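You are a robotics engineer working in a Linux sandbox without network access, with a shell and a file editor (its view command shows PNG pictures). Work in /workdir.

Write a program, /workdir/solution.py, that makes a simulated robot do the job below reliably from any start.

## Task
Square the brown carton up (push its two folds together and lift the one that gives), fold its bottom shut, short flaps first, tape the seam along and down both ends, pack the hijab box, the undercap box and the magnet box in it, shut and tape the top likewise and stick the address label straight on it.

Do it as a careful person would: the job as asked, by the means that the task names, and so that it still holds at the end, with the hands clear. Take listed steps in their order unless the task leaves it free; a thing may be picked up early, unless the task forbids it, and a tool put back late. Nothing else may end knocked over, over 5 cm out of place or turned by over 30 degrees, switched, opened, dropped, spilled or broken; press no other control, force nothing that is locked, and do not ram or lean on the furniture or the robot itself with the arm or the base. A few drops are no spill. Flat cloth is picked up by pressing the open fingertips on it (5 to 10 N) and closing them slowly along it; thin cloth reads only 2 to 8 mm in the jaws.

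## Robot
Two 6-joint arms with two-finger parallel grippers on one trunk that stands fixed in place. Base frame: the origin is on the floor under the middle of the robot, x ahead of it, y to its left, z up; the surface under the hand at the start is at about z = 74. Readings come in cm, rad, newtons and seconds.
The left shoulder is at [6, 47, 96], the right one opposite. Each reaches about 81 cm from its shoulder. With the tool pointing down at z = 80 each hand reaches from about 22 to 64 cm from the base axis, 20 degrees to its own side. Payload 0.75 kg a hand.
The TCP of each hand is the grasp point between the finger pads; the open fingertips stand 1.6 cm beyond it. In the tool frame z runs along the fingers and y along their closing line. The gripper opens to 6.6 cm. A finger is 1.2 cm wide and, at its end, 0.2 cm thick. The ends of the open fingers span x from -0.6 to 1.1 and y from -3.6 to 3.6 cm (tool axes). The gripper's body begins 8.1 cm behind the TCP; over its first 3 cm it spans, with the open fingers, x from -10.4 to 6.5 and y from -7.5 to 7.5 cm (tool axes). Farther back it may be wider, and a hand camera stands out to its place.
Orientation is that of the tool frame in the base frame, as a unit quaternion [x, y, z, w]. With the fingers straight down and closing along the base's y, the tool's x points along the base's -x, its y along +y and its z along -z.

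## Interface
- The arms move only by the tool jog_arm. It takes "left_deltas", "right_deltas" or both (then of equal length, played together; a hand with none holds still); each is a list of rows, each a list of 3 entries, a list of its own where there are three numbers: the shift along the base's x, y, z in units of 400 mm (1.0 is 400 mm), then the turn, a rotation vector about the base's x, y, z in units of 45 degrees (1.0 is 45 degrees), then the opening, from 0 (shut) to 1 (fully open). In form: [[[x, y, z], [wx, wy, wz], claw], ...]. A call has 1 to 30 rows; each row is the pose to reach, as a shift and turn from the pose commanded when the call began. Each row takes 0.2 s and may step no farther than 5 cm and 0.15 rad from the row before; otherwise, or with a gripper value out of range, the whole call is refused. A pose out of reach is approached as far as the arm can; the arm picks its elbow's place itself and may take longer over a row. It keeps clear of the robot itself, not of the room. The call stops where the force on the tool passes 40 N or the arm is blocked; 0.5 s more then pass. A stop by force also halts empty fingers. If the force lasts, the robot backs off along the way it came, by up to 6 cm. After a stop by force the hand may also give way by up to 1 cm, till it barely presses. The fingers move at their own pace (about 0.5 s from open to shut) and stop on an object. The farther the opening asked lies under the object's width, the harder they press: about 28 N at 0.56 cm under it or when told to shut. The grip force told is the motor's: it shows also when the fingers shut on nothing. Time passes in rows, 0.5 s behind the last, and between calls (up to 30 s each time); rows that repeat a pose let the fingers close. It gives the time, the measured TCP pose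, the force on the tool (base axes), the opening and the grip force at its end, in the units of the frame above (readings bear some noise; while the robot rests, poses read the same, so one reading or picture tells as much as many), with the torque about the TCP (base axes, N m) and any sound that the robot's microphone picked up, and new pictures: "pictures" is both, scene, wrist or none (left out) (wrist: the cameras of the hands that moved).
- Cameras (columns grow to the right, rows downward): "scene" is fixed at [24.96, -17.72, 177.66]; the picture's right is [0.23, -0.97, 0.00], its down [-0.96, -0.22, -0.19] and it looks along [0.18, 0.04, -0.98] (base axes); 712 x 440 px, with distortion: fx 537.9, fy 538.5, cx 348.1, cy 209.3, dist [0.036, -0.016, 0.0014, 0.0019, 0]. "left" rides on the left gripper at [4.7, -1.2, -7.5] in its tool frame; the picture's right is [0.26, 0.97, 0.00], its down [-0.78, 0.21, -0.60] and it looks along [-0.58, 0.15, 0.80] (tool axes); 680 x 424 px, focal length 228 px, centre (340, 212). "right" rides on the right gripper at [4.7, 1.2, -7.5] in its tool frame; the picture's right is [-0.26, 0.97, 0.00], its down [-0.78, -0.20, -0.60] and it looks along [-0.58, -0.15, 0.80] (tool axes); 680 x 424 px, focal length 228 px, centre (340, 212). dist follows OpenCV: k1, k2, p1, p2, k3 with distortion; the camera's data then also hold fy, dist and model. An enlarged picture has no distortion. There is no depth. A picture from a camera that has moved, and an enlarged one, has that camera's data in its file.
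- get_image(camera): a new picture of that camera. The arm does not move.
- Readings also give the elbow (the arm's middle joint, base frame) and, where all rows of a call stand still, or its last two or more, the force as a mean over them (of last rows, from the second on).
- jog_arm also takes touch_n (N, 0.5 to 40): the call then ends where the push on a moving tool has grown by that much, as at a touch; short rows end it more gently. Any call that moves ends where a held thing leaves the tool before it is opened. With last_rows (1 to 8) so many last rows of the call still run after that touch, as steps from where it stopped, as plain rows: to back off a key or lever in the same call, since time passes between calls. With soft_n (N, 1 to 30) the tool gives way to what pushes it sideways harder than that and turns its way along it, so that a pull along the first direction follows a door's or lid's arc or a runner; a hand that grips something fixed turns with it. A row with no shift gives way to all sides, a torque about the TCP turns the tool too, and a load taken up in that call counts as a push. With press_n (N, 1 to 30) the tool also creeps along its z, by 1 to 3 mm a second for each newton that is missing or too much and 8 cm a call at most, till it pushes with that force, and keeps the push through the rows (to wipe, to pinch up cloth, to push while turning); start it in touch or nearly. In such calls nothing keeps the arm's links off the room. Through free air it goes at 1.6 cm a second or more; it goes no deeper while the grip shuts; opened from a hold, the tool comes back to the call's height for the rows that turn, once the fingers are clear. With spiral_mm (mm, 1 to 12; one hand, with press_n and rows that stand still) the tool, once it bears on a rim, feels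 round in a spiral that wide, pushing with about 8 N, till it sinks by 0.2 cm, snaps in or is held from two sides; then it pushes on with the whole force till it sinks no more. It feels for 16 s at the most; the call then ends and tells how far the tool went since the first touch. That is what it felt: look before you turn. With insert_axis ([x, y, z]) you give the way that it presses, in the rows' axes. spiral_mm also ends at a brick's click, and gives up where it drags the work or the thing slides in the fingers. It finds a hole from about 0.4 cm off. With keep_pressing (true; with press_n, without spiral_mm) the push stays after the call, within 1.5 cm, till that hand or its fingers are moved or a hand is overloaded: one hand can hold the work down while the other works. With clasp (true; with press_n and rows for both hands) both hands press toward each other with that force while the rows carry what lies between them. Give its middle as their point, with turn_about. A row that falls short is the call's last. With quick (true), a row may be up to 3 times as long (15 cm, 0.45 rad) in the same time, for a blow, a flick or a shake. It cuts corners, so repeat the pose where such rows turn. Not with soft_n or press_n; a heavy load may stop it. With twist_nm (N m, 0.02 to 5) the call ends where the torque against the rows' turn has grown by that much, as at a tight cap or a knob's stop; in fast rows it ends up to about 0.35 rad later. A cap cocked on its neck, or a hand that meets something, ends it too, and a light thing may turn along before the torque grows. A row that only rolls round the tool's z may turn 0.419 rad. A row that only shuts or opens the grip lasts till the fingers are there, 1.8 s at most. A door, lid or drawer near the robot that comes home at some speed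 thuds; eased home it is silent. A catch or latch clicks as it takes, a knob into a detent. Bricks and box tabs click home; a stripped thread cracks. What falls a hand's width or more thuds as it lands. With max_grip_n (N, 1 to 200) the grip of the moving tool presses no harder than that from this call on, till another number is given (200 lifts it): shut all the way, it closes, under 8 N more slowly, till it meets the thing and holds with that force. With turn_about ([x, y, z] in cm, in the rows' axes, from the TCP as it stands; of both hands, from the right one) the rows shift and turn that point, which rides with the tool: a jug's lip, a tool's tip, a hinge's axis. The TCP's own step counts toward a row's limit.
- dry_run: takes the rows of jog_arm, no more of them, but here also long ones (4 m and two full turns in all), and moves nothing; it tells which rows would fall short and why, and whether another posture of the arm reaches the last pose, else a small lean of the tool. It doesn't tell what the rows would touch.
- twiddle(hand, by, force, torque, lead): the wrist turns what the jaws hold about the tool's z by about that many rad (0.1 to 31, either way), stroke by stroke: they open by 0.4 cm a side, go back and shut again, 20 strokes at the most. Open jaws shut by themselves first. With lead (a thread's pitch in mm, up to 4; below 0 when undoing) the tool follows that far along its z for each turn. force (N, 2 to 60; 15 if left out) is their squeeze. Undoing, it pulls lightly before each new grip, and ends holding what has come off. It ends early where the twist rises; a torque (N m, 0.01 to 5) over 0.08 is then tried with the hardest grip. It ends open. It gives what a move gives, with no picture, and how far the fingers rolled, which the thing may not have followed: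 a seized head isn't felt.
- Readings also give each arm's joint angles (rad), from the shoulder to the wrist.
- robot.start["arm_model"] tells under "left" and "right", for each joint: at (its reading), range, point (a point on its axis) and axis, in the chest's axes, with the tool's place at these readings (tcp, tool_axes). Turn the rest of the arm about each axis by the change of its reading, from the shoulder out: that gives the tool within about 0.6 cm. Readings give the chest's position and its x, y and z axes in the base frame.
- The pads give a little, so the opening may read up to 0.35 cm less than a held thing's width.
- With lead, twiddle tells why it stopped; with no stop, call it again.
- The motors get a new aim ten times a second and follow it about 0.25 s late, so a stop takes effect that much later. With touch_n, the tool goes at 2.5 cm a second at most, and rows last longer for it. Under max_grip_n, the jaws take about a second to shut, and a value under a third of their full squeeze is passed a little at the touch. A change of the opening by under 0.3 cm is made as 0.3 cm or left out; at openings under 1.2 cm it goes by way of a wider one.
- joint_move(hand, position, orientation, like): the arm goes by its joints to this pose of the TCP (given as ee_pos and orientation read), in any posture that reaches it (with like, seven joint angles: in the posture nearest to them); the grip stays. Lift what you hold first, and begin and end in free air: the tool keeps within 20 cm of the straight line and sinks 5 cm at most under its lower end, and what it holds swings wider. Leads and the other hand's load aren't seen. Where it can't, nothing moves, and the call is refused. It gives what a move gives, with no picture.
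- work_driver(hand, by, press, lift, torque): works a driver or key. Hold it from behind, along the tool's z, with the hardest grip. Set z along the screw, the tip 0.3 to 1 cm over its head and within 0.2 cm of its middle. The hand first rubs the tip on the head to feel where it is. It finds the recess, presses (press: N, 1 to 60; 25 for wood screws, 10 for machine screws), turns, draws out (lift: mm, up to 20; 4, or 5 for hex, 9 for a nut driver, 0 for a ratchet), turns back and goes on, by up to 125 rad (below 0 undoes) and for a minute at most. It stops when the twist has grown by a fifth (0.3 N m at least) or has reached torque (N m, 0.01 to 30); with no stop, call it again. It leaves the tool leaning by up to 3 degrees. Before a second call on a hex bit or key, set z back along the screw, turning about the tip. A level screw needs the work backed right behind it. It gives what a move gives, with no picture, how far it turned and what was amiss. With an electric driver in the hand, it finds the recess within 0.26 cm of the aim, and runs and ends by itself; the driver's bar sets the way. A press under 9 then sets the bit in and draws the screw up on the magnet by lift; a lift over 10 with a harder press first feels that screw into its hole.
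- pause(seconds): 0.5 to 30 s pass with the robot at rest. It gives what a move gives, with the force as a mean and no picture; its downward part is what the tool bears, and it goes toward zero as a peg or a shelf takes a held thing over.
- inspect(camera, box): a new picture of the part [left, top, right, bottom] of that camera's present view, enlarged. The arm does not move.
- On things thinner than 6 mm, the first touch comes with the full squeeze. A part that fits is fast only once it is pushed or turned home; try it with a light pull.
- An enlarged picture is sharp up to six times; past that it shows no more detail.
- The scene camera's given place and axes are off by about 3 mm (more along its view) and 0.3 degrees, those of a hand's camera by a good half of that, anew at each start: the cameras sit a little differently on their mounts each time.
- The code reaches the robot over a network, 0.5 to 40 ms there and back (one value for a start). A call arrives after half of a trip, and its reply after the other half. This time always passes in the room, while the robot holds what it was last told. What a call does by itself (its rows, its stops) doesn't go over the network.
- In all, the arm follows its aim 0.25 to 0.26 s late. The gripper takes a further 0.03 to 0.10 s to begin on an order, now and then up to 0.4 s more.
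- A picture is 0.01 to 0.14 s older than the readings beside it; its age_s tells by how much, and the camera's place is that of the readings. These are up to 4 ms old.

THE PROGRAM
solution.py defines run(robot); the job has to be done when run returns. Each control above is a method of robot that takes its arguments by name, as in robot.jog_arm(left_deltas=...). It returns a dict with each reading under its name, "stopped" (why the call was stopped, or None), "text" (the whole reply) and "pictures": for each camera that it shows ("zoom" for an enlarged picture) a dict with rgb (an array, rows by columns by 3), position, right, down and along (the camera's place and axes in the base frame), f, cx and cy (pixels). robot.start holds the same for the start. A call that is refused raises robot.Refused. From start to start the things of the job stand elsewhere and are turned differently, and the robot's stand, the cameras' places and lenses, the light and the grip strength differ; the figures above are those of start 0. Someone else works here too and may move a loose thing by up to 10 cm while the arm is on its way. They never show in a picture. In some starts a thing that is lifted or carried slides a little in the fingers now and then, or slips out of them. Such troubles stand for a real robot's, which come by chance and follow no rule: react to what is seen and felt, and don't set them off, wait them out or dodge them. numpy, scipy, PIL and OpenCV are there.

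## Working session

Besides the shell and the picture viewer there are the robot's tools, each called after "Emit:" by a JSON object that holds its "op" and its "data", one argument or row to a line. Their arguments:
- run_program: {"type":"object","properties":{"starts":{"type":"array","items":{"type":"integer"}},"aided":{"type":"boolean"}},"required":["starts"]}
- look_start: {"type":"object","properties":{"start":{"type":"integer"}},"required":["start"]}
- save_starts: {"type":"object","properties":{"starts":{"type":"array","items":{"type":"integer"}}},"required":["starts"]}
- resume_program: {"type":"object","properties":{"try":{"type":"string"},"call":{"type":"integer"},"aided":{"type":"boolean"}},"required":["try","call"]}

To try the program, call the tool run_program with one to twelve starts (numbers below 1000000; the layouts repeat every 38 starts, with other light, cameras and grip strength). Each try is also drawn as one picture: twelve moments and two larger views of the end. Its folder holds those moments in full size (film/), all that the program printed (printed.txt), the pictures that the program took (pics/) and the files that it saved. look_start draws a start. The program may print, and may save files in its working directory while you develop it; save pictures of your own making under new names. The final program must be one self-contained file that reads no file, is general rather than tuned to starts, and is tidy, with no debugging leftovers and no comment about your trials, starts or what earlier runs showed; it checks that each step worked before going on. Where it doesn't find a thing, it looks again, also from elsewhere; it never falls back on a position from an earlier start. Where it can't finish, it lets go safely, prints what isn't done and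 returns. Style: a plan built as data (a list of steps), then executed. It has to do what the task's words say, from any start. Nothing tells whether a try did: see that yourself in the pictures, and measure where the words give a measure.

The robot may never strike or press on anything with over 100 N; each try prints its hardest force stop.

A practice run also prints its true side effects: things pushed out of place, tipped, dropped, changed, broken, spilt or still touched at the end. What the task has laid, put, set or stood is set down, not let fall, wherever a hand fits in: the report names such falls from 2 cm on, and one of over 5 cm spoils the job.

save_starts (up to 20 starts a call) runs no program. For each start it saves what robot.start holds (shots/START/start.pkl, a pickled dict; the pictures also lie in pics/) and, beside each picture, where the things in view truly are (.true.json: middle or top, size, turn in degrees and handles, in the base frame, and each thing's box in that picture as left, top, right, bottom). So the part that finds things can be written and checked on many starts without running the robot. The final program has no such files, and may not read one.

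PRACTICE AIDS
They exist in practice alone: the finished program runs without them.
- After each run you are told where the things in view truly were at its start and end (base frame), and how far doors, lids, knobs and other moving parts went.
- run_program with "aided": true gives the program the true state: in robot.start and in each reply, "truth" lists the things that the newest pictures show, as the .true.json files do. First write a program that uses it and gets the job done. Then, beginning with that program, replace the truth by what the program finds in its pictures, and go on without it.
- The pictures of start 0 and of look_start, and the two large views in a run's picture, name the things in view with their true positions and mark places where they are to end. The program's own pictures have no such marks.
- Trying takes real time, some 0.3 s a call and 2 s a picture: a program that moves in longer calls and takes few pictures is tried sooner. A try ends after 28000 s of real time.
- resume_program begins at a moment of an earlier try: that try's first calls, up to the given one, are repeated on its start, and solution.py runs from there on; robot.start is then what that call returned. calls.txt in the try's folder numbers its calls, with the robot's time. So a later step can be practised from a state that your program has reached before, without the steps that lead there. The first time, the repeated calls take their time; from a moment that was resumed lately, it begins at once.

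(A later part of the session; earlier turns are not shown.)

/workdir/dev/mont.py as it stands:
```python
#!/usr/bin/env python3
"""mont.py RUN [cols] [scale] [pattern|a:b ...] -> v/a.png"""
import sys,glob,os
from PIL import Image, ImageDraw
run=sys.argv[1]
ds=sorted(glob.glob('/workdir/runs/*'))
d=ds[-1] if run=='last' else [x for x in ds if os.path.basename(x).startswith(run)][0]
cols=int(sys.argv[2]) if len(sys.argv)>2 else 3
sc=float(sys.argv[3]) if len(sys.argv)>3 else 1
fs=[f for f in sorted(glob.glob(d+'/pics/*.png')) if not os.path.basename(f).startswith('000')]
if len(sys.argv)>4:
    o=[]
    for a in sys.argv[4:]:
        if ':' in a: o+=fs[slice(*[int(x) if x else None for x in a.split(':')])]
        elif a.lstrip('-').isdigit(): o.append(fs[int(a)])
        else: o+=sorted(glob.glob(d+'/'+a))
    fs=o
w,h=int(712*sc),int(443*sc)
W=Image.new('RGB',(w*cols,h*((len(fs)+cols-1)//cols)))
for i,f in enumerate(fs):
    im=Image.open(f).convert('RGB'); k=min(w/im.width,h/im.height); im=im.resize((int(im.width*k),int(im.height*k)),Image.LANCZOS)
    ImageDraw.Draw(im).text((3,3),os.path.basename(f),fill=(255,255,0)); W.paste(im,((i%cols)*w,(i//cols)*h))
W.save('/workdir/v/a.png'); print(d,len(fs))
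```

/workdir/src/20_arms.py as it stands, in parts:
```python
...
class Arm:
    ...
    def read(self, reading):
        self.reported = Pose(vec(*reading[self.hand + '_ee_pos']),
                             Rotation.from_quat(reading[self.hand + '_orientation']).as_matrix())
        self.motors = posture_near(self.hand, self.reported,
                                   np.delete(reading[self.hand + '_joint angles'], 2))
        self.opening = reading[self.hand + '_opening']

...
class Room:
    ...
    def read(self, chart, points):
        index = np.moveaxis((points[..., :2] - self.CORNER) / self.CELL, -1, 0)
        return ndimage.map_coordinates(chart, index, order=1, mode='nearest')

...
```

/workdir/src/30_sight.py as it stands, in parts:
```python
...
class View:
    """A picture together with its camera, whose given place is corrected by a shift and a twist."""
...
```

```bash
cd /workdir; python dev/mont.py 199_start178 2 0.8 pics/621_zoom.png pics/623_scene.png pics/626_right.png pics/629_right.png; cat src/40_job.py
```

```text
/workdir/runs/199_start178 4
# --------------------------------------------------------------------------------------------
# Looking around
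# --------------------------------------------------------------------------------------------

WORK_AREA = grid((30, 62), (-58, 32), TABLE + 3, 4).reshape(-1, 3)


def shadow(hand, pose, eye, points):
    """The share of the points that an arm at this pose hides from the eye."""
    _, _, joints = chain(hand, postures(hand, pose)[0])
    parts = [(a + (b - a) * share, 5.5) for a, b in ((joints[1], joints[2]), (joints[2], joints[3]))
             for share in (0.25, 0.5, 0.75, 1)]
    parts += [(pose.p - back * pose.R[:, 2], radius) for back, radius in ((2, 5), (10, 10))]
    rays = (points - eye) / np.linalg.norm(points - eye, axis=1, keepdims=True)
    return np.any([np.linalg.norm(np.cross(rays, centre - eye), axis=1) < radius
                   for centre, radius in parts], axis=0).mean()


def rest_pose(hand, eye, points):
    """A high pose near the shoulder from which the arm hides the least of the points."""
    def pose(swing, out):
        way = heading(MIRROR[hand] * swing)
        return tip_at(SHOULDER[hand] + out * way + 9 * Z, lean(way, 0))

    options = [(swing, 25) for swing in (25, 10, -10, -35, -60, -85, 55, 85)] + [(-40, 45)]
    return pose(*min(options, key=lambda option: shadow(hand, pose(*option), eye, points)
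                     + abs(option[0] - 25) / 5000 + option[1] / 500))


def camera_pose(hand, eye, target, top):
    """The pose that puts a hand's camera at eye, looking at target, its fingers toward top."""
    side = MIRROR[hand]
    right, along = unit((-0.26 * side, 0.97, 0)), unit((-0.58, -0.15 * side, 0.8))
    sight = unit(target - eye)
    across = unit(np.cross(top, sight))
    R = (np.column_stack([across, np.cross(sight, across), sight])
         @ np.array([right, np.cross(along, right), along]))
    R = matrix(rotvec(R))
    return Pose(eye - R @ (4.7, 1.2 * side, -7.5), R)


def fingertip_offset(view, pose):
    """How far the tip of the shut fingers is seen from where the readings put it, or None."""
    tip, (x, _, z) = pose.p + TIP * pose.R[:, 2], pose.R.T
    sight = unit(tip - view.eye)
    ahead = unit(z - (z @ sight) * sight)
    aside = np.cross(sight, ahead)
    patch = grid((-4.5, 3), (-3.5, 3.5), 0, 0.05)
    grey = np.maximum(view.robot(), view.likeness(GREY))
    grey = view.sample(grey, tip + patch[..., :1] * ahead + patch[..., 1:2] * aside) > 0.5
    labels, _ = ndimage.label(ndimage.binary_opening(grey, np.ones((5, 5))))
    finger = patch[np.isin(labels, labels[0][labels[0] > 0])]
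    if not len(finger) or finger[:, 0].max() > 2.5:
        return None
    end = finger[:, 0].max()
    last = finger[finger[:, 0] > end - 1.0]
    if np.ptp(last[:, 1]) > 2.6:
        return None
    return (end + 0.3 - 0.6 * abs(x @ ahead)) * ahead + last[:, 1].mean() * aside


class Job:
    """The robot, and what it knows about the things on the table."""

    def __init__(self, robot):
        self.robot, self.room = robot, Room()
        self.body = Body(robot, self.room)
        self.left, self.right = self.body.arms
        self.camera_error = (ZERO, ZERO)
        self.scene = View(robot.start['pictures']['scene'])
        self.found_in = self.carton_view = None
        self.carton = self.gun = self.label = self.rim = self.flaps = None
        self.squaring = self.standing = self.flipping = self.gun_home = None
        self.held = self.gun_hold = self.pinch = None
        self.boxes = {}

    def look(self):
        self.scene = View(self.robot.get_image(camera='scene')['pictures']['scene'], *self.camera_error)
        return self.scene

    def zoom(self, point, radius):
        """An enlarged scene picture round a point."""
        size = self.scene.size
        half = np.minimum(radius * self.scene.scale(point) * size / size[1], size / 2)
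        middle = np.clip(self.scene.project(point), half, size - half)
        box = np.r_[middle - half, middle + half].round().astype(int).tolist()
        picture = self.robot.inspect(camera='scene', box=box)['pictures']['zoom']
        return View(picture, *self.camera_error, self.scene.balance)

    def wrist_view(self, arm):
        picture = self.robot.get_image(camera=arm.hand)['pictures'][arm.hand]
        twist, eye = arm.pose.R @ arm.reported.R.T, vec(*picture['position'])
        return View(picture, arm.pose.p + twist @ (eye - arm.reported.p) - eye, rotvec(twist))

    def stand_clear(self, points=WORK_AREA, arms=None):
        """Takes the arms out of the scene camera's sight of the points."""
        rests = {arm: rest_pose(arm.hand, self.scene.eye, points) for arm in arms or self.body.arms}
        rests = {arm: pose for arm, pose in rests.items() if norm(pose.p - arm.goal.p) > 0.5}
        if rests:
            self.body.travel([rests])

    def views(self, point, radius, wide=False):
        """Ever new views of a part of the table: from the scene camera, then from a hand."""
        self.stand_clear(point + grid((-radius, radius), (-radius, radius), 0, 3).reshape(-1, 3))
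        if not wide:
            yield self.zoom(point, 1.2 * radius)
        yield self.look()
        arm = self.left if point[1] > -3 else self.right
        for swing in (0, 50, -50):
            way = heading(bearing(point - SHOULDER[arm.hand]) + swing)
            poses = [camera_pose(arm.hand, point - back * way + 27 * Z, point + 6 * way, Z)
                     for back in (6, 12, 18, 24)]
            poses = [pose._replace(grip=1) for pose in poses
                     if best_posture(arm.hand, [pose])[1] > 0
                     and self.room.clearance(outer_points(pose._replace(grip=1))) > 3]
            if poses and not len(arm.extent):
                self.body.reach(arm, poses[0])
                self.body.go(arm, Pose())
                yield self.wrist_view(arm)

    def find(self, name, finder, point, radius, wide=False):
        for view in self.views(point, radius, wide):
            found = finder(view)
            if found:
                self.found_in = view
                return found
        raise Trouble(f'the {name} is not to be seen')


class Calibration:
    """A Kalman filter for the offsets of the arms' joints and the error of the scene camera."""

    JOINTS = {'left': slice(0, 6), 'right': slice(6, 12)}
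    SHIFT, TWIST = slice(12, 15), slice(15, 18)

    def __init__(self):
        self.state = np.zeros(18)
        joints = np.radians([2, 1.5, 2, 4.5, 3, 2])
        self.spread = np.diag(np.r_[joints, joints, [0.35] * 3, [0.005] * 3] ** 2)
        # With the fingers straight down, the readings place the tool well.
        for hand, out in itertools.product(self.JOINTS, (25, 50)):
            q = postures(hand, Pose(SHOULDER[hand] + vec(out, 0, -18), lean(X, 0)))[0]
            rows = np.zeros((3, 18))
            rows[:, self.JOINTS[hand]] = jacobian(hand, q)[:3]
            self.update(rows / 0.35, np.zeros(3))

    def rows(self, hand, q, eye):
        """How the fingertip's place in the picture depends on the state, in units of its noise."""
        pose = chain(hand, q)[0]
        sight = pose.p + TIP * pose.R[:, 2] - eye
        rows = np.zeros((3, 18))
        rows[:, self.JOINTS[hand]] = jacobian(hand, q, TIP * Z)[:3]
        rows[:, self.SHIFT], rows[:, self.TWIST] = -np.eye(3), np.cross(sight, np.eye(3)).T
        return (np.eye(3) - np.outer(unit(sight), unit(sight))) @ rows / 0.15

    def surprise(self, rows):
        return rows @ self.spread @ rows.T + np.eye(len(rows))

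    def update(self, rows, error):
        """Takes in a measurement, unless it is too far from what was expected."""
        weight = np.linalg.inv(self.surprise(rows))
        if error @ weight @ error > 25:
            return False
        gain = self.spread @ rows.T @ weight
        self.state, self.spread = self.state + gain @ error, self.spread - gain @ rows @ self.spread
        return True

    def hand_to(self, job):
        for arm in job.body.arms:
            arm.offsets = self.state[self.JOINTS[arm.hand]]
        job.camera_error = self.state[self.SHIFT], self.state[self.TWIST]


def showing_poses(job, arm):
    """Poses that show the shut fingers to the scene camera against something that is not grey."""
    scene, options = job.scene, []
    grey = np.maximum(scene.robot(), scene.likeness(GREY))
    around = grid((-2.8, 2.8), (-2.8, 2.8), 0, 0.4).reshape(-1, 3) @ scene.axes
    tips = [vec(x, y, TABLE + up) for x in (34, 41, 48) for y in range(-35, 26, 6) for up in (11, 16, 25)]
    tips = [tip for tip in tips if scene.sample(grey, tip + around, outside=1.0).mean() < 0.02]
    for tip, swing, tilt in itertools.product(tips, (-55, -25, 0, 25, 55), (45, 68)):
        pose = tip_at(tip, lean(heading(bearing(tip - SHOULDER[arm.hand]) + swing), tilt), 0)
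        q, points = postures(arm.hand, pose)[0], outer_points(pose)
        if (slack(arm.hand, pose) > 5 and abs(unit(tip - scene.eye) @ pose.R[:, 2]) < 0.5
                and q[WRIST_BEND] > 0.3 and best_posture(arm.hand, [pose])[1] > 0.1
                and points[:, 0].max() < 56 and points[:, 2].min() > TABLE + 10.5):
            options.append((pose, q))
    return options


def calibrate(job):
    """Shows the fingertips to the scene camera to learn how far the readings are off."""
    calibration = Calibration()
    calibration.hand_to(job)
    for arm in job.body.arms:
        job.stand_clear()
        options, sightings = showing_poses(job, arm), 0
        for _ in range(min(9, len(options))):
            gains = [np.linalg.det(calibration.surprise(calibration.rows(arm.hand, q, job.scene.eye)))
                     for _, q in options]
            pose, _ = options.pop(int(np.argmax(gains)))
            job.body.reach(arm, pose)
            job.body.go(arm, Pose())
            view = job.zoom(pose.p, 8)
            offset = fingertip_offset(view, arm.pose)
            if offset is not None:
                sightings += calibration.update(calibration.rows(arm.hand, arm.joints, view.eye),
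                                                offset / 0.15)
            calibration.hand_to(job)
            if sightings == 5:
                break
        if sightings < 2:
            raise Trouble(f'the scene camera does not show the {arm.hand} fingertips')


def find_flat_carton(job):
    guess = job.carton or Place(43, -16, -100)
    job.carton = job.find('flat carton', lambda view: fit_flat_carton(view, guess, 18, 50),
                          vec(43, -20, TABLE), 22, wide=True)
    job.room.blocks['carton'] = Block(job.carton.shifted(WIDTH / 2), LENGTH + WIDTH, 2 * TUBE, 1.3)


def note_box(job, box, place):
    job.boxes[box] = place
    job.room.blocks[box.name] = Block(place, *box.size)


def find_box(job, box):
    if box in job.boxes:
        point, radius = job.boxes[box].at(), 16
    else:
        point, radius = vec(45, 15, TABLE), 22
    place = job.find(box.name, lambda view: spot_box(view, box), point, radius, wide=True)
    closer = fit_box(job.zoom(place.at(up=2), 9), box, place, 2, 90)
    note_box(job, box, closer[0] if closer else place)


def find_boxes(job):
    for box in job.boxes:
        find_box(job, box)


def find_gun(job):
    guess = job.gun or Place(50, -50, 5)
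    job.gun = job.find('tape gun', lambda view: fit_gun(view, guess, 16, 32) or spot_gun(view),
                       guess.at(), 18, wide=True)
    note_gun(job)


def note_gun(job):
    job.room.blocks['gun'] = Block(job.gun.shifted(6.5, -0.5), 19, 12.5, 5.8)
    job.room.blocks['gun handle'] = Block(job.gun.shifted(-8.8, -1.8), 13.5, 3.2, 4.2)


def find_label(job):
    point = job.label.at() if job.label else vec(60, 18, TABLE)
    job.label = job.find('address label', spot_label, point + FEEDER_HEIGHT * Z, 16, wide=True)
    job.room.blocks['feeder'] = Block(job.label.shifted(2.6), 12, 12, FEEDER_HEIGHT)
    job.room.blocks['label'] = Block(job.label, *LABEL_SIZE, FEEDER_HEIGHT)


def chart_table(job):
    """Finds the table's near edge, and what else stands on it."""
    job.stand_clear()
    view, room = job.look(), job.room
    room.blocks = {name: block for name, block in room.blocks.items() if name not in Room.UNSEEN}
    cells = room.cells()
    wood = view.sample(view.likeness(WOOD), cells) > 0.5
    lanes = wood[:, (cells[0, :, 1] > -50) & (cells[0, :, 1] < 25)]
    step = ndimage.correlate1d(lanes.mean(axis=1), [-1, -1, -1, 1, 1, 1])[:50]
    room.edge = float(cells[np.argmax(step), 0, 0])
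    known = np.any([hidden(block.place.local(cells), block.place.local(view.eye),
                           cuboid((block.length + 1.2, block.width + 1.2, block.height + 0.2)))
                    for block in room.blocks.values()], axis=0)
    seen = (view.sample(view.robot(), cells, outside=1.0) < 0.3) & (cells[..., 0] > room.edge + 1)
    bare, depth = view.sample(view.likeness(BARE_TABLE), cells) > 0.5, view.sample(view.depth, cells)
    bare &= depth < 1.42 * np.median(depth[bare & seen & ~known])
    clutter = ndimage.binary_closing(~bare & seen & ~known, iterations=4) & ~known
    clutter = ndimage.binary_opening(ndimage.binary_fill_holes(clutter), np.ones((3, 3)))
    clutter &= (cells[..., 1] > job.gun.y - 4) | (cells[..., 0] > job.gun.x + 20)
    # The foot of a shiny thing mirrors the table, so only its upper part shows.
    behind = cells + (cells - view.eye) * 2 / (view.eye[2] - TABLE)
    clutter |= room.read(clutter.astype(float), behind) > 0.4
    free = ndimage.binary_closing(bare | known, iterations=1) & (cells[..., 0] > room.edge) & ~clutter
    sheets = ndimage.binary_closing(view.sample(view.likeness(WHITE), cells) > 0.5, iterations=3)
    room.chart(clutter, ndimage.binary_opening(sheets & clutter, iterations=6), free)


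def survey(job):
    job.stand_clear()
    job.look()
    calibrate(job)
    find_flat_carton(job)
    find_gun(job)
    find_label(job)
    for box in BOXES:
        find_box(job, box)
    chart_table(job)
    job.squaring = squaring_place(job)
```

View /workdir/v/a.png

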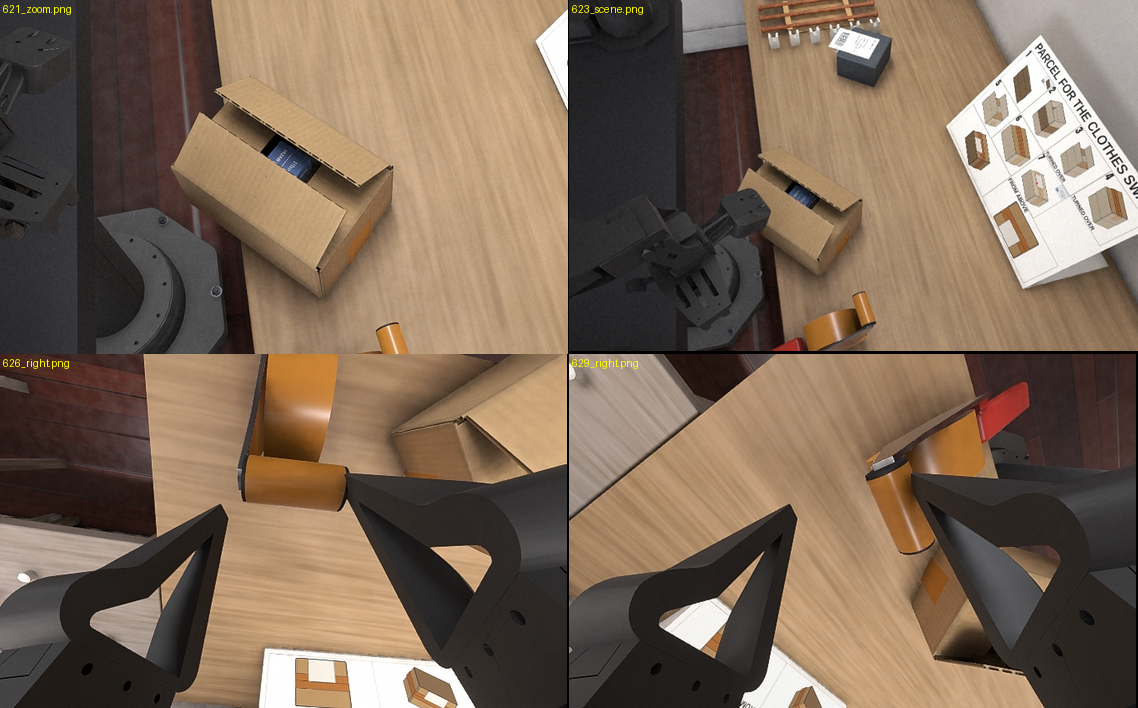

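```bash
cd /workdir; ls runs/199_start178; cat runs/199_start178/printed.txt; grep -n "gun hold\|>> \|Trying" runs/199_start178/log.txt | tail -22 | cut -c1-200; grep -il "gun has slipped\|left the\|leaves the\|slipped" runs/1[5-9]*/printed.txt | head -40; grep -h "Trying" runs/1[7-9]*/printed.txt | sed 's/[0-9.-]\+//g' | cut -c1-150 | sort | uniq -c | sort -rn | head -40
```

```text
calls.txt
film
film.png
log.txt
pics
printed.txt
solution.py
state_s0.pkl
state_s1.pkl
state_s10.pkl
state_s11.pkl
state_s12.pkl
state_s13.pkl
state_s14.pkl
state_s15.pkl
state_s16.pkl
state_s2.pkl
state_s3.pkl
state_s4.pkl
state_s5.pkl
state_s6.pkl
state_s7.pkl
state_s8.pkl
state_s9.pkl
views
Trying to pack the undercap box: the undercap box does not come up.
Trying to tape the top: the arm stopped (stopped in row 6 (right hand): the held thing left the tool; the commanded pose is now the measured one).
Trying to tape the top: the tape gun is not to be seen.
Trying to tape the top: the tape gun is not to be seen.
Trying to tape the top: the tape gun is not to be seen.
UNDONE tape the top
2:>> 0 find the things call 0 t=0 19:10:58
5:>> 1 move the boxes out of the way call 62 t=83 19:12:51
14:>> 2 square the carton up call 110 t=161 19:16:24
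24:>> 3 stand the carton bottom up call 164 t=283 19:18:44
31:>> 4 fold the short bottom flaps call 182 t=336 19:21:15
37:>> 5 fold the long bottom flaps call 199 t=398 19:23:27
44:>> 6 tape the bottom call 240 t=482 19:25:18
51:   gun hold True [0.6, 0.0, -0.3] -3.2 2.19
54:   gun hold True [-0.0, 0.0, 0.2] 3.0 2.19
106:   gun hold True [0.1, 0.0, 0.1] 0.7 2.19
115:>> 7 see that the tape gun is back call 339 t=649 19:28:10
117:>> 8 see that the boxes are out of the way call 341 t=652 19:28:19
120:>> 9 turn the carton over call 347 t=652 19:28:37
130:>> 10 spread the long top flaps call 373 t=714 19:29:40
138:>> 11 pack the hijab box call 405 t=782 19:30:57
145:>> 12 pack the undercap box call 430 t=833 19:32:02
156:>> 13 pack the magnet box call 478 t=914 19:33:37
163:>> 14 fold the short top flaps call 504 t=959 19:34:35
169:>> 15 fold the long top flaps call 521 t=996 19:35:42
177:>> 16 tape the top call 555 t=1066 19:37:20
184:   gun hold True [0.5, 0.0, -0.2] -2.1 2.19
runs/174_start28/printed.txt
runs/174_start29/printed.txt
runs/190_start76/printed.txt
runs/199_start178/printed.txt
     10 Trying to tape the bottom: the tape does not cover the seam and both ends
      8 Trying to stick the label on: the left arm cannot reach that
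      6 Trying to square the carton up: the arm stopped (stopped in row  (right hand): the force on the tool passed its limit at  N (the readings are from aft
      6 Trying to move the boxes out of the way: there is no room for the boxes beside the carton
      6 Trying to move the boxes out of the way: a box is out of reach
      5 Trying to tape the top: the tape does not cover the seam and both ends
      5 Trying to square the carton up: the flat carton does not open
      4 Trying to tape the bottom: the tape gun does not come up
      4 Trying to pack the undercap box: the arm stopped (stopped in row  (left hand): the force on the tool passed its limit at  N (the readings are from aft
      4 Trying to pack the hijab box: there is no room for the boxes beside the carton
      4 Trying to fold the short bottom flaps: the right arm cannot reach that
      4 Trying to fold the short bottom flaps: the hands do not get hold of the carton
      4 Trying to fold the long top flaps: the long flaps do not fold down
      4 Trying to fold the long bottom flaps: the left arm cannot reach that
      3 Trying to tape the top: the tape gun is not to be seen
      3 Trying to tape the top: the tape gun is caught on the carton
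      3 Trying to tape the bottom: the tape gun is caught on the carton
      3 Trying to stick the label on: the label does not hang from the fingers
      3 Trying to stand the carton bottom up: the squared carton is not to be seen
      3 Trying to spread the long top flaps: the arm stopped (stopped in row  (left hand): the force on the tool passed its limit at  N (the readings are from
      3 Trying to pack the hijab box: the hijab box is no longer where it was
      3 Trying to move the boxes out of the way: the undercap box is no longer where it was
      3 Trying to move the boxes out of the way: the magnet box is no longer where it was
      3 Trying to fold the short bottom flaps: the arm stopped (stopped in row  (left hand): the force on the tool passed its limit at  N (the readings are fr
      3 Trying to fold the long bottom flaps: the long flaps do not fold down
      3 Trying to find the things: the scene camera does not show the right fingertips
      2 Trying to tape the bottom: the left arm cannot reach that
      2 Trying to tape the bottom: the carton is no longer where it was
      2 Trying to pack the undercap box: the undercap box does not come up
      2 Trying to pack the magnet box: the magnet box has slid in the fingers
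      2 Trying to move the boxes out of the way: the hijab box is no longer where it was
      1 Trying to tape the top: the arm stopped (stopped in row  (right hand): the held thing left the tool; the commanded pose is now the measured one)
      1 Trying to tape the bottom: the arm stopped (a pose was out of reach)
      1 Trying to stick the label on: the arm stopped (stopped in row  (left hand): the held thing left the tool; the commanded pose is now the measured one)
      1 Trying to stand the carton bottom up: the arm stopped (a pose was out of reach)
      1 Trying to spread the long top flaps: the long flaps do not stay spread
      1 Trying to pack the undercap box: the undercap box is no longer where it was
      1 Trying to pack the magnet box: the magnet box is no longer where it was
      1 Trying to pack the magnet box: the arm stopped (stopped in row  (left hand): the held thing left the tool; the commanded pose is now the measured one)
      1 Trying to pack the hijab box: the fingers do not get round the hijab box
```

```bash
cd /workdir; cat src/30_sight.py; cat dev/off.py
```

```text
# --------------------------------------------------------------------------------------------
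# Pictures
# --------------------------------------------------------------------------------------------

# A tint is (log red/green, log blue/green). Pictures are balanced to give wood and card this one.
WOOD_TINT = vec(0.20, -0.29)

# Hue is the bearing of the tint, depth its length, and light the log brightness over the wood's.
# Pale colours burn out to white in a bright picture.
Colour = namedtuple('Colour', 'hue spread depth light pale', defaults=(False,))
WOOD = Colour(-55, 20, (0.17, 0.75), (-1.0, 0.5))
BARE_TABLE = Colour(-55, 17, (0.17, 0.56), (-0.75, 0.45))
PINK = Colour(0, 27, (0.11, 0.70), (-1.2, 1.0), pale=True)
GREEN = Colour(-118, 35, (0.09, 0.70), (-1.0, 0.8))
BLUE = Colour(122, 35, (0.15, 1.00), (-1.0, 0.8))
RED = Colour(-3, 22, (0.33, 2.50), (-0.9, 0.8))
DEEP_RED = Colour(-7, 18, (0.55, 2.50), (-2.4, 0.8))
GREY = Colour(0, 360, (-1.0, 0.19), (-3.0, 0.3))
WHITE = Colour(0, 360, (-1.0, 0.16), (0.27, 2.0))

EDGE_BINS = 16


def between(values, low, high, soft):
    """1 well inside the range, 0 well outside it, and a ramp of that width at its ends."""
    return np.clip(np.minimum(values - low, high - values) / soft + 0.5, 0, 1)


class View:
    """A picture together with its camera, whose given place is corrected by a shift and a twist."""

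    def __init__(self, picture, shift=ZERO, twist=ZERO, balance=None):
        self.eye = vec(*picture['position']) + shift
        self.axes = np.array([picture[axis] for axis in ('right', 'down', 'along')]) @ matrix(twist).T
        self.focal = vec(picture['f'], picture.get('fy') or picture['f'])
        self.centre = vec(picture['cx'], picture['cy'])
        self.lens = picture.get('dist')
        self.rgb = np.asarray(picture['rgb'])
        self.size = vec(*self.rgb.shape[1::-1])
        self.log = np.log(cv2.GaussianBlur(self.rgb.astype(np.float32), (0, 0), 0.8) + 4)
        tint = self.log[..., [0, 2]] - self.log[..., 1:2]
        light = self.log.mean(axis=2)
        self.balance = balance or self._wood(tint, light)
        tint = tint + (WOOD_TINT - self.balance[0]).astype(np.float32)
        self.hue = np.degrees(np.arctan2(tint[..., 1], tint[..., 0]))
        self.depth = np.hypot(tint[..., 0], tint[..., 1])
        self.light = light - self.balance[1]

    def _wood(self, tint, light):
        """The tint and brightness of wood and card. What shows on the table tells them from the walls."""
        pixels = self.project(grid((32, 62), (-55, 30), TABLE, 1).reshape(-1, 3))
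        table = np.zeros(light.shape, bool)
        table[tuple(pixels[self.inside(pixels)].astype(int).T[::-1])] = True
        wood = (np.abs(tint - WOOD_TINT).max(axis=2) < 0.17) & (light > 4.2)
        if (wood & table).sum() > 300:
            wood &= np.abs(tint - np.median(tint[wood & table], axis=0)).max(axis=2) < 0.15
        if wood.mean() < 0.03:
            return WOOD_TINT, 4.9
        return np.median(tint[wood], axis=0), float(np.median(light[wood]))

    def project(self, points):
        seen = (np.asarray(points) - self.eye) @ self.axes.T
        depth = np.maximum(seen[..., 2], 1e-3)
        x, y = seen[..., 0] / depth, seen[..., 1] / depth
        if self.lens is not None:
            k1, k2, p1, p2, k3 = self.lens
            r2 = np.minimum(x * x + y * y, 1.5)
            gain = 1 + r2 * (k1 + r2 * (k2 + r2 * k3))
            x, y = (x * gain + 2 * p1 * x * y + p2 * (r2 + 2 * x * x),
                    y * gain + 2 * p2 * x * y + p1 * (r2 + 2 * y * y))
        return np.stack([x, y], axis=-1) * self.focal + self.centre

    def scale(self, point):
        """Pixels to the cm at a point."""
        return self.focal[0] / max((point - self.eye) @ self.axes[2], 3.0)

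    def inside(self, pixels):
        return ((pixels >= 0) & (pixels <= self.size - 1)).all(axis=-1)

    def sample(self, image, points, outside=0.0):
        pixels = self.project(points)
        values = ndimage.map_coordinates(image, [pixels[..., 1], pixels[..., 0]], order=1)
        return np.where(self.inside(pixels), values, outside)

    def likeness(self, colour):
        """How well each pixel has that colour, from 0 to 1."""
        like = (between(wrap(self.hue - colour.hue), -colour.spread, colour.spread, 10)
                * between(self.depth, *colour.depth, 0.05)
                * between(self.light, *colour.light, 0.12))
        if colour.pale:
            red, green, blue = np.moveaxis(np.exp(self.log) - 4, 2, 0)
            burnt = between(red, 247, 300, 6) * between(blue - green, -22, 30, 8)
            like = np.maximum(like, burnt)
        return like.astype(np.float32)

    def robot(self):
        """The dark grey pixels, which may be the robot hiding something."""
        return ((self.light < -0.4) & (self.depth < 0.2) | (self.light < -1.3)).astype(np.float32)

    def share(self, colour, points):
        """The share of these points that show that colour, of those that can be seen.

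        Also gives the share that can be seen.
        """
        seen = self.sample(self.robot(), points, outside=1.0) < 0.3
        like = self.sample(self.likeness(colour), points) > 0.5
        return (like & seen).sum() / max(seen.sum(), 1), seen.mean()


def seen_on(points, hold, pose):
    """Where points of a held thing are, given the TCP's pose in its axes and in the base frame."""
    return pose.p + (points - hold.p) @ hold.R @ pose.R.T


def best_hold(hold, merit, slides, lifts, swings):
    """The hold of the most merit, and that merit, for a thing that may have moved between the fingers.

    The search begins on a grid of slides along the thing, lifts, and swings in degrees.
    """
    def changed(numbers):
        along, up, swing = numbers
        return Pose(hold.p + (along, 0, up), turn(Y, 10 * swing) @ hold.R)

    def cost(numbers):
        return -merit(changed(numbers))

    guesses = sorted(np.array(list(itertools.product(slides, lifts, swings))) / (1, 1, 10), key=cost)
    steps = np.vstack([ZERO, np.eye(3)]) * (slides[1] - slides[0]) / 2
    best = min((optimize.minimize(cost, guess, method='Nelder-Mead',
                                  options={'initial_simplex': guess + steps, 'xatol': 0.03, 'fatol': 1})
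                for guess in guesses[:5]), key=lambda result: result.fun)
    return changed(best.x), -best.fun


def same_hold(hold, other, slide, swing):
    return norm(hold.p - other.p) < slide and norm(rotvec(hold.R @ other.R.T)) < math.radians(swing)


def grid(along, across, up, step=0.5):
    """Points that fill a level rectangle."""
    a, b = np.meshgrid(*(np.linspace(low, high, 1 + max(1, round((high - low) / step)))
                         for low, high in (along, across)), indexing='ij')
    return np.stack([a, b, np.full(a.shape, float(up))], axis=-1)


def plate(start, end, reach):
    """The four corners of a face that reaches out from the line between two points."""
    return np.array([start, end, np.add(end, reach), np.add(start, reach)], float)


def slab(along, across, up):
    return plate((along[0], across[0], up), (along[1], across[0], up), (across[1] - across[0]) * Y)


def sides(face, drop):
    return [plate(a, b, -drop * Z) for a, b in zip(face, np.roll(face, -1, axis=0))]


def cuboid(size, foot=0.0):
    length, width, height = size
    top = slab((-length / 2, length / 2), (-width / 2, width / 2), foot + height)
    return [top] + sides(top, height)


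def ring(centre, radius):
    return np.array([centre + radius * heading(angle) for angle in range(0, 360, 15)])


def hidden(points, eye, faces):
    """Which points lie behind one of the four-cornered faces."""
    rays = eye - points
    rays = rays / np.linalg.norm(rays, axis=-1, keepdims=True)
    behind = np.zeros(points.shape[:-1], bool)
    for face in faces:
        if len(face) == 4:
            a, b = face[1] - face[0], face[3] - face[0]
            a, b, across = np.linalg.inv(np.column_stack([a, b, unit(np.cross(a, b))]))
            way = (face[0] - points) @ across / (rays @ across + 1e-9)
            hit = points + way[..., None] * rays - face[0]
            behind |= (way > 0.5) & (np.abs(hit @ a - 0.5) < 0.5) & (np.abs(hit @ b - 0.5) < 0.5)
    return behind


def outline(faces, eye, count=320):
    """Points along the edges of the faces that the eye sees, and the edges' directions there."""
    edges = [(a, b) for face in faces for a, b in zip(face, np.roll(face, -1, axis=0))]
    edges = list({tuple(np.round(a + b, 1)): (a, b) for a, b in edges if norm(b - a) > 0}.values())
    step = sum(norm(b - a) for a, b in edges) / count
    points, directions = [], []
    for a, b in edges:
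        number = max(1, round(norm(b - a) / step))
        points += [a + (b - a) * (i + 0.5) / number for i in range(number)]
        directions += [unit(b - a)] * number
    points, directions = np.array(points), np.array(directions)
    seen = ~hidden(points, eye, faces)
    return points[seen], directions[seen]


class Edges:
    """The edges in a view, sorted by direction, for fitting shapes to them.

    With a colour, only the rim of what has that colour counts.
    """

    def __init__(self, view, colour=None):
        self.view = view
        image, level = (view.likeness(colour)[..., None], 0.05) if colour else (view.log, 0.012)
        gy, gx = (ndimage.gaussian_filter(image, (1, 1, 0), order=order)
                  for order in ((1, 0, 0), (0, 1, 0)))
        xx, xy, yy = (cv2.GaussianBlur((a * b).mean(axis=2), (0, 0), 1.0)
                      for a, b in ((gx, gx), (gx, gy), (gy, gy)))
        maps = []
        for index in range(EDGE_BINS):
            sin, cos = sin_cos(index * 180 / EDGE_BINS)
            along = np.maximum(cos * cos * xx + 2 * sin * cos * xy + sin * sin * yy, 0)
            strength = np.maximum(np.sqrt(np.maximum(xx + yy - along, 0)) - 2 * np.sqrt(along), 0)
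            maps.append(strength / (strength + level))
        self.maps = {0: np.array(maps)}

    def without_robot(self):
        self.maps = {0: self.maps[0] * (1 - cv2.dilate(self.view.robot(), np.ones((7, 7))))}
        return self

    def _widened(self, pixels):
        if pixels not in self.maps:
            kernel = np.ones((2 * pixels + 1,) * 2, np.uint8)
            self.maps[pixels] = np.array([
                cv2.GaussianBlur(cv2.dilate(image, kernel), (0, 0), pixels / 2)
                for image in self.maps[0]])
        return self.maps[pixels]

    def _strengths(self, points, directions, shifts, slack):
        way = self.view.project(points + 0.1 * directions) - self.view.project(points)
        bins = np.round(np.arctan2(way[:, 1], way[:, 0]) / np.pi * EDGE_BINS).astype(int)
        pixels = np.round(self.view.project(points + shifts[:, None])).astype(int)
        inside = self.view.inside(pixels)
        pixels[~inside] = 0
        return self._widened(slack)[bins % EDGE_BINS, pixels[..., 1], pixels[..., 0]] * inside

    def match(self, points, directions, shifts=ZERO[None], slack=0):
        """The mean edge strength along an outline, for each of its shifts."""
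        return self._strengths(points, directions, shifts, slack).mean(axis=1)

    def score(self, faces, place, slack=1):
        points, directions = outline(faces, place.local(self.view.eye))
        return float(self.match(place.world(points), directions @ place.axes.T, slack=slack)[0])

    def novelty(self, earlier, faces, place):
        """The share of a shape's outline that shows here and did not show among the earlier edges."""
        points, directions = outline(faces, place.local(self.view.eye))
        now, then = (edges._strengths(place.world(points), directions @ place.axes.T, ZERO[None],
                                      round(slack * edges.view.scale(place.at())))
                     for edges, slack in ((self, 0.2), (earlier, 0.3)))
        return float(np.maximum(now - then, 0).mean())

    def evidence(self, faces, place):
        """The length of the edges that a shape explains, less that of those it claims in vain."""
        points, directions = outline(faces, place.local(self.view.eye), 1200)
        points, scale = place.world(points), self.view.scale(place.at())
        found = self._strengths(points, directions @ place.axes.T, ZERO[None], round(0.15 * scale))[0]
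        pixels = self.view.project(points)
        neighbours = spatial.cKDTree(pixels).query_ball_point(pixels, 0.5 * scale, return_length=True)
        return float(((found - 0.35) * self.view.inside(pixels) / neighbours).sum())

    def _search(self, faces, guess, reach, swing, step, keep):
        points, directions = outline(faces, guess.local(self.view.eye), 160 if keep > 1 else 400)
        turn_step = math.degrees(step / np.hypot(points[:, 0], points[:, 1]).max())
        offsets, turns = (np.arange(-round(span / each), round(span / each) + 1) * each
                          for span, each in ((reach, step), (swing, turn_step)))
        shifts = np.array([(a, b, 0) for a in offsets for b in offsets])
        slack = int(0.55 * step * self.view.scale(guess.at()))
        places = [guess._replace(yaw=guess.yaw + angle) for angle in turns]
        scores = np.array([self.match(p.world(points), directions @ p.axes.T, shifts, slack)
                           for p in places]).reshape(len(turns), len(offsets), len(offsets))
        peaks = np.argwhere(scores == ndimage.maximum_filter(scores, 3))
        peaks = sorted(map(tuple, peaks), key=lambda peak: -scores[peak])[:keep]
        return [Place(guess.x + offsets[a], guess.y + offsets[b], places[t].yaw)
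                for t, a, b in peaks], turn_step

    def fit(self, faces, guess, reach, swing):
        """The best place for a shape within reach of a guess, and how well it fits there."""
        first = max(0.4, reach / 22)
        places, first_turn = self._search(faces, guess, reach, swing, first, keep=6)
        found = []
        for place in places:
            step, turn_step = first, first_turn
            while step > 0.07:
                (place,), turn_step = self._search(faces, place, 1.2 * step,
                                                   1.2 * turn_step * (swing > 0), step / 2.5, 1)
                step /= 2.5
            found.append((self.score(faces, place), place))
        score, place = max(found)
        return place, score


import sys,glob,pickle,time,numpy as np,cv2
src='\n\n'.join(open(f).read() for f in sorted(glob.glob('/workdir/src/[0-9]*.py'))); log=lambda *a:None; rnd=lambda x:np.round(np.array(x,float),1).tolist(); exec(src)
class U(pickle.Unpickler):
    def persistent_load(s,n): return globals().get(n) or type(n,(),{})
def state(run,i): return U(open(f'/workdir/runs/{run}/state_s{i}.pkl','rb')).load()[1]
```

```bash
cd /workdir; cat src/10_geometry.py | sed -n 1,119p | grep -v '^$' | head -110; grep -n "^def \|^class \|    def " src/20_arms.py; sed -n '/    def reach/,/^$/p;/    def shift/,/^$/p;/    def go/,/^$/p' src/20_arms.py; cat dev/r6.py
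```

```text
"""Makes up a carton, packs three boxes in it, tapes it shut and labels it.
The job is the list PLAN at the end of this file. Lengths are in cm, forces in newtons, and
angles in degrees except for joint angles. Everything is in the robot's base frame.
"""
import copy
import itertools
import math
import re
from collections import namedtuple
from functools import partial
import cv2
import numpy as np
from scipy import ndimage, optimize, spatial
from scipy.spatial.transform import Rotation
# --------------------------------------------------------------------------------------------
# Geometry
# --------------------------------------------------------------------------------------------
X, Y, Z = np.eye(3)
ZERO = np.zeros(3)
TABLE = 74.0
class Trouble(Exception):
    """A step did not go as planned."""
def vec(*values):
    return np.array(values, float)
def norm(v):
    return float(np.linalg.norm(v))
def unit(v):
    return np.asarray(v, float) / norm(v)
def sin_cos(degrees):
    return math.sin(math.radians(degrees)), math.cos(math.radians(degrees))
def heading(degrees):
    sin, cos = sin_cos(degrees)
    return vec(cos, sin, 0)
def bearing(v):
    return math.degrees(math.atan2(v[1], v[0]))
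def wrap(angle, period=360):
    return (angle + period / 2) % period - period / 2
def matrix(rotation_vector):
    return Rotation.from_rotvec(rotation_vector).as_matrix()
def rotvec(R):
    return Rotation.from_matrix(R).as_rotvec()
def turn(axis, degrees):
    return matrix(unit(axis) * math.radians(degrees))
def lean(direction, tilt, roll=0):
    """Tool axes with the fingers tilted from straight down toward a level direction.
    Without roll the fingers close across that direction and the camera hangs below them.
    """
    sin, cos = sin_cos(tilt)
    z, y = sin * direction - cos * Z, np.cross(Z, direction)
    return np.column_stack([np.cross(y, z), y, z]) @ turn(Z, roll)
class Place(namedtuple('Place', 'x y yaw')):
    """Where a thing stands on the table. Its length lies along u, and n points across it."""
    @property
    def u(self):
        return heading(self.yaw)
    @property
    def n(self):
        return heading(self.yaw + 90)
    @property
    def axes(self):
        return np.column_stack([self.u, self.n, Z])
    def at(self, along=0.0, across=0.0, up=0.0):
        return vec(self.x, self.y, TABLE) + self.axes @ (along, across, up)
    def world(self, points):
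        return self.at() + np.asarray(points) @ self.axes.T
    def local(self, points):
        return (np.asarray(points) - self.at()) @ self.axes
    def shifted(self, along=0.0, across=0.0):
        return Place(*self.at(along, across)[:2], self.yaw)
    def both_ways(self):
        return [self, self._replace(yaw=wrap(self.yaw + 180))]
    def toward(self, other, share):
        return Place(*(a + (b - a) * share for a, b in zip(self, other)))
    def near(self, other, distance, angle, period=180):
        return (norm(self.at() - other.at()) <= distance
                and abs(wrap(self.yaw - other.yaw, period)) <= angle)
28:def tip_at(point, R, grip=None, push=None):
32:def moved(pose, shift):
36:def about_z(angle):
41:def about_y(angle):
46:def chain(hand, q):
60:def jacobian(hand, q, point=ZERO):
66:def slack(hand, pose):
71:def within_reach(hand, pose, spare):
77:def postures(hand, pose):
92:def posture_near(hand, pose, near):
99:def blend(a, b, share):
105:def steps_between(a, b, length, angle):
109:def best_posture(hand, path):
127:class Arm:
130:    def __init__(self, hand, reading):
137:    def empty(self):
140:    def carry(self, point, weight, centre, extent):
144:    def read(self, reading):
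152:    def joints(self):
156:    def pose(self):
159:    def restart(self, grip):
164:    def relax(self):
168:    def _holding_torque(self, q):
171:    def aim(self, goal):
182:    def at(self, place, R, grip=None, push=None):
186:    def place(self):
190:    def lag(self):
194:    def correct(self):
200:    def force(self, free=None):
213:    def give(self, direction):
219:def hand_points(grip):
231:def outer_points(pose, extent=np.zeros((0, 3))):
235:def sweep(hand, start, end, lift):
248:class Body:
251:    def __init__(self, robot, room):
256:    def _take(self, reading):
261:    def _jog(self, commands, goals, options):
287:    def move(self, waypoints, speed=4.0, spin=0.12, hold=0, may_stop=False, persist=False, **options):
324:    def go(self, arm, *poses, **options):
327:    def shift(self, arm, by, **options):
330:    def wait(self, seconds):
333:    def settle(self, *arms, times=1):
342:    def touch_down(self, arms, depth, step):
349:    def level(self, arm, tolerance=0.06):
361:    def set_joints(self, arm, motors):
373:    def flip_wrist(self, arm):
379:    def _route(self, arm, end, grip):
381:        def clearance(pose):
395:    def _sweep(self, ends, grips):
402:    def travel(self, waypoints):
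428:    def reach(self, arm, *poses):
435:def block_distance(block, points):
442:class Room:
450:    def __init__(self):
455:    def cells(self):
459:    def chart(self, low, tall, free):
465:    def read(self, chart, points):
469:    def elbow_room(self, points):
473:    def distances(self, points, without=()):
481:    def clearance(self, points, without=()):
    def go(self, arm, *poses, **options):
        return self.move([{arm: pose} for pose in poses], **options)

    def shift(self, arm, by, **options):
        return self.go(arm, Pose(arm.goal.p + by), **options)

    def reach(self, arm, *poses):
        self.travel([{arm: pose} for pose in poses])

import os
def run(robot):
    run_,idx,*more=open('/workdir/dev/which.txt').read().split(); idx=int(idx)
    job=load_job(robot,run_,f's{idx}'); trace_roller(job,True)
    for a in job.body.arms: a.__dict__.setdefault('told_exactly',False)
    job.__dict__.setdefault('pinch',None)
    if not more: PLAN[idx]=PLAN[idx]._replace(tries=1)
    go_on(job,idx,int(more[0]) if more else idx+1)
```

```bash
cd /workdir; cat > dev/t120.py <<'E'
exec(open('/workdir/dev/off.py').read())
import json
from PIL import Image
def load(run,name):
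    d=json.load(open(f'/workdir/runs/{run}/pics/{name}.json')); d['rgb']=np.array(Image.open(f'/workdir/runs/{run}/pics/{name}.png').convert('RGB')); return d
if __name__=='__main__':
    print(json.load(open('/workdir/runs/199_start178/pics/623_scene.json')))
    for name,pts in (('623_scene',[(330,405),(370,385),(280,432),(340,295),(500,300),(250,380)]),('626_right',[(360,50),(350,155),(380,80),(560,160),(100,60)]),('629_right',[(525,65),(460,100),(395,200),(440,300)])):
        v=View(load('199_start178',name))
        for x,y in pts: print(name,x,y,v.rgb[y,x],round(float(v.hue[y,x])),round(float(v.depth[y,x]),2),round(float(v.light[y,x]),2))
E
python dev/t120.py
```

```text
{'position': [44.27, -55.93, 164.65], 'right': [0.9808, -0.195, 0.0], 'down': [-0.167, -0.8401, -0.516], 'along': [0.1006, 0.5061, -0.8566], 'f': 550.8, 'cx': 348.1, 'cy': 209.3, 'fy': 551.4, 'dist': [0.036, -0.016, 0.0014, 0.0019, 0], 'model': 'radial', 'age_s': 0.073}
623_scene 330 405 [208 170 142] -46 0.3 0.25
623_scene 370 385 [190 139  94] -53 0.51 0.07
623_scene 280 432 [156  45  39] -8 1.19 -0.65
623_scene 340 295 [117  89  62] -54 0.47 -0.4
623_scene 500 300 [176 149 116] -59 0.34 0.1
623_scene 250 380 [26 15 13] -15 0.47 -1.83
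626_right 360 50 [187 121  58] -61 0.83 -0.25
626_right 350 155 [140  89  45] -57 0.79 -0.52
626_right 380 80 [195 144 105] -49 0.44 -0.01
626_right 560 160 [47 44 44] -27 0.06 -1.1
626_right 100 60 [79 47 41] -18 0.48 -0.92
629_right 525 65 [164  51  45] -8 1.11 -0.61
629_right 460 100 [172 109  48] -62 0.92 -0.34
629_right 395 200 [154  97  43] -61 0.91 -0.45
629_right 440 300 [133  95  64] -54 0.54 -0.4
```

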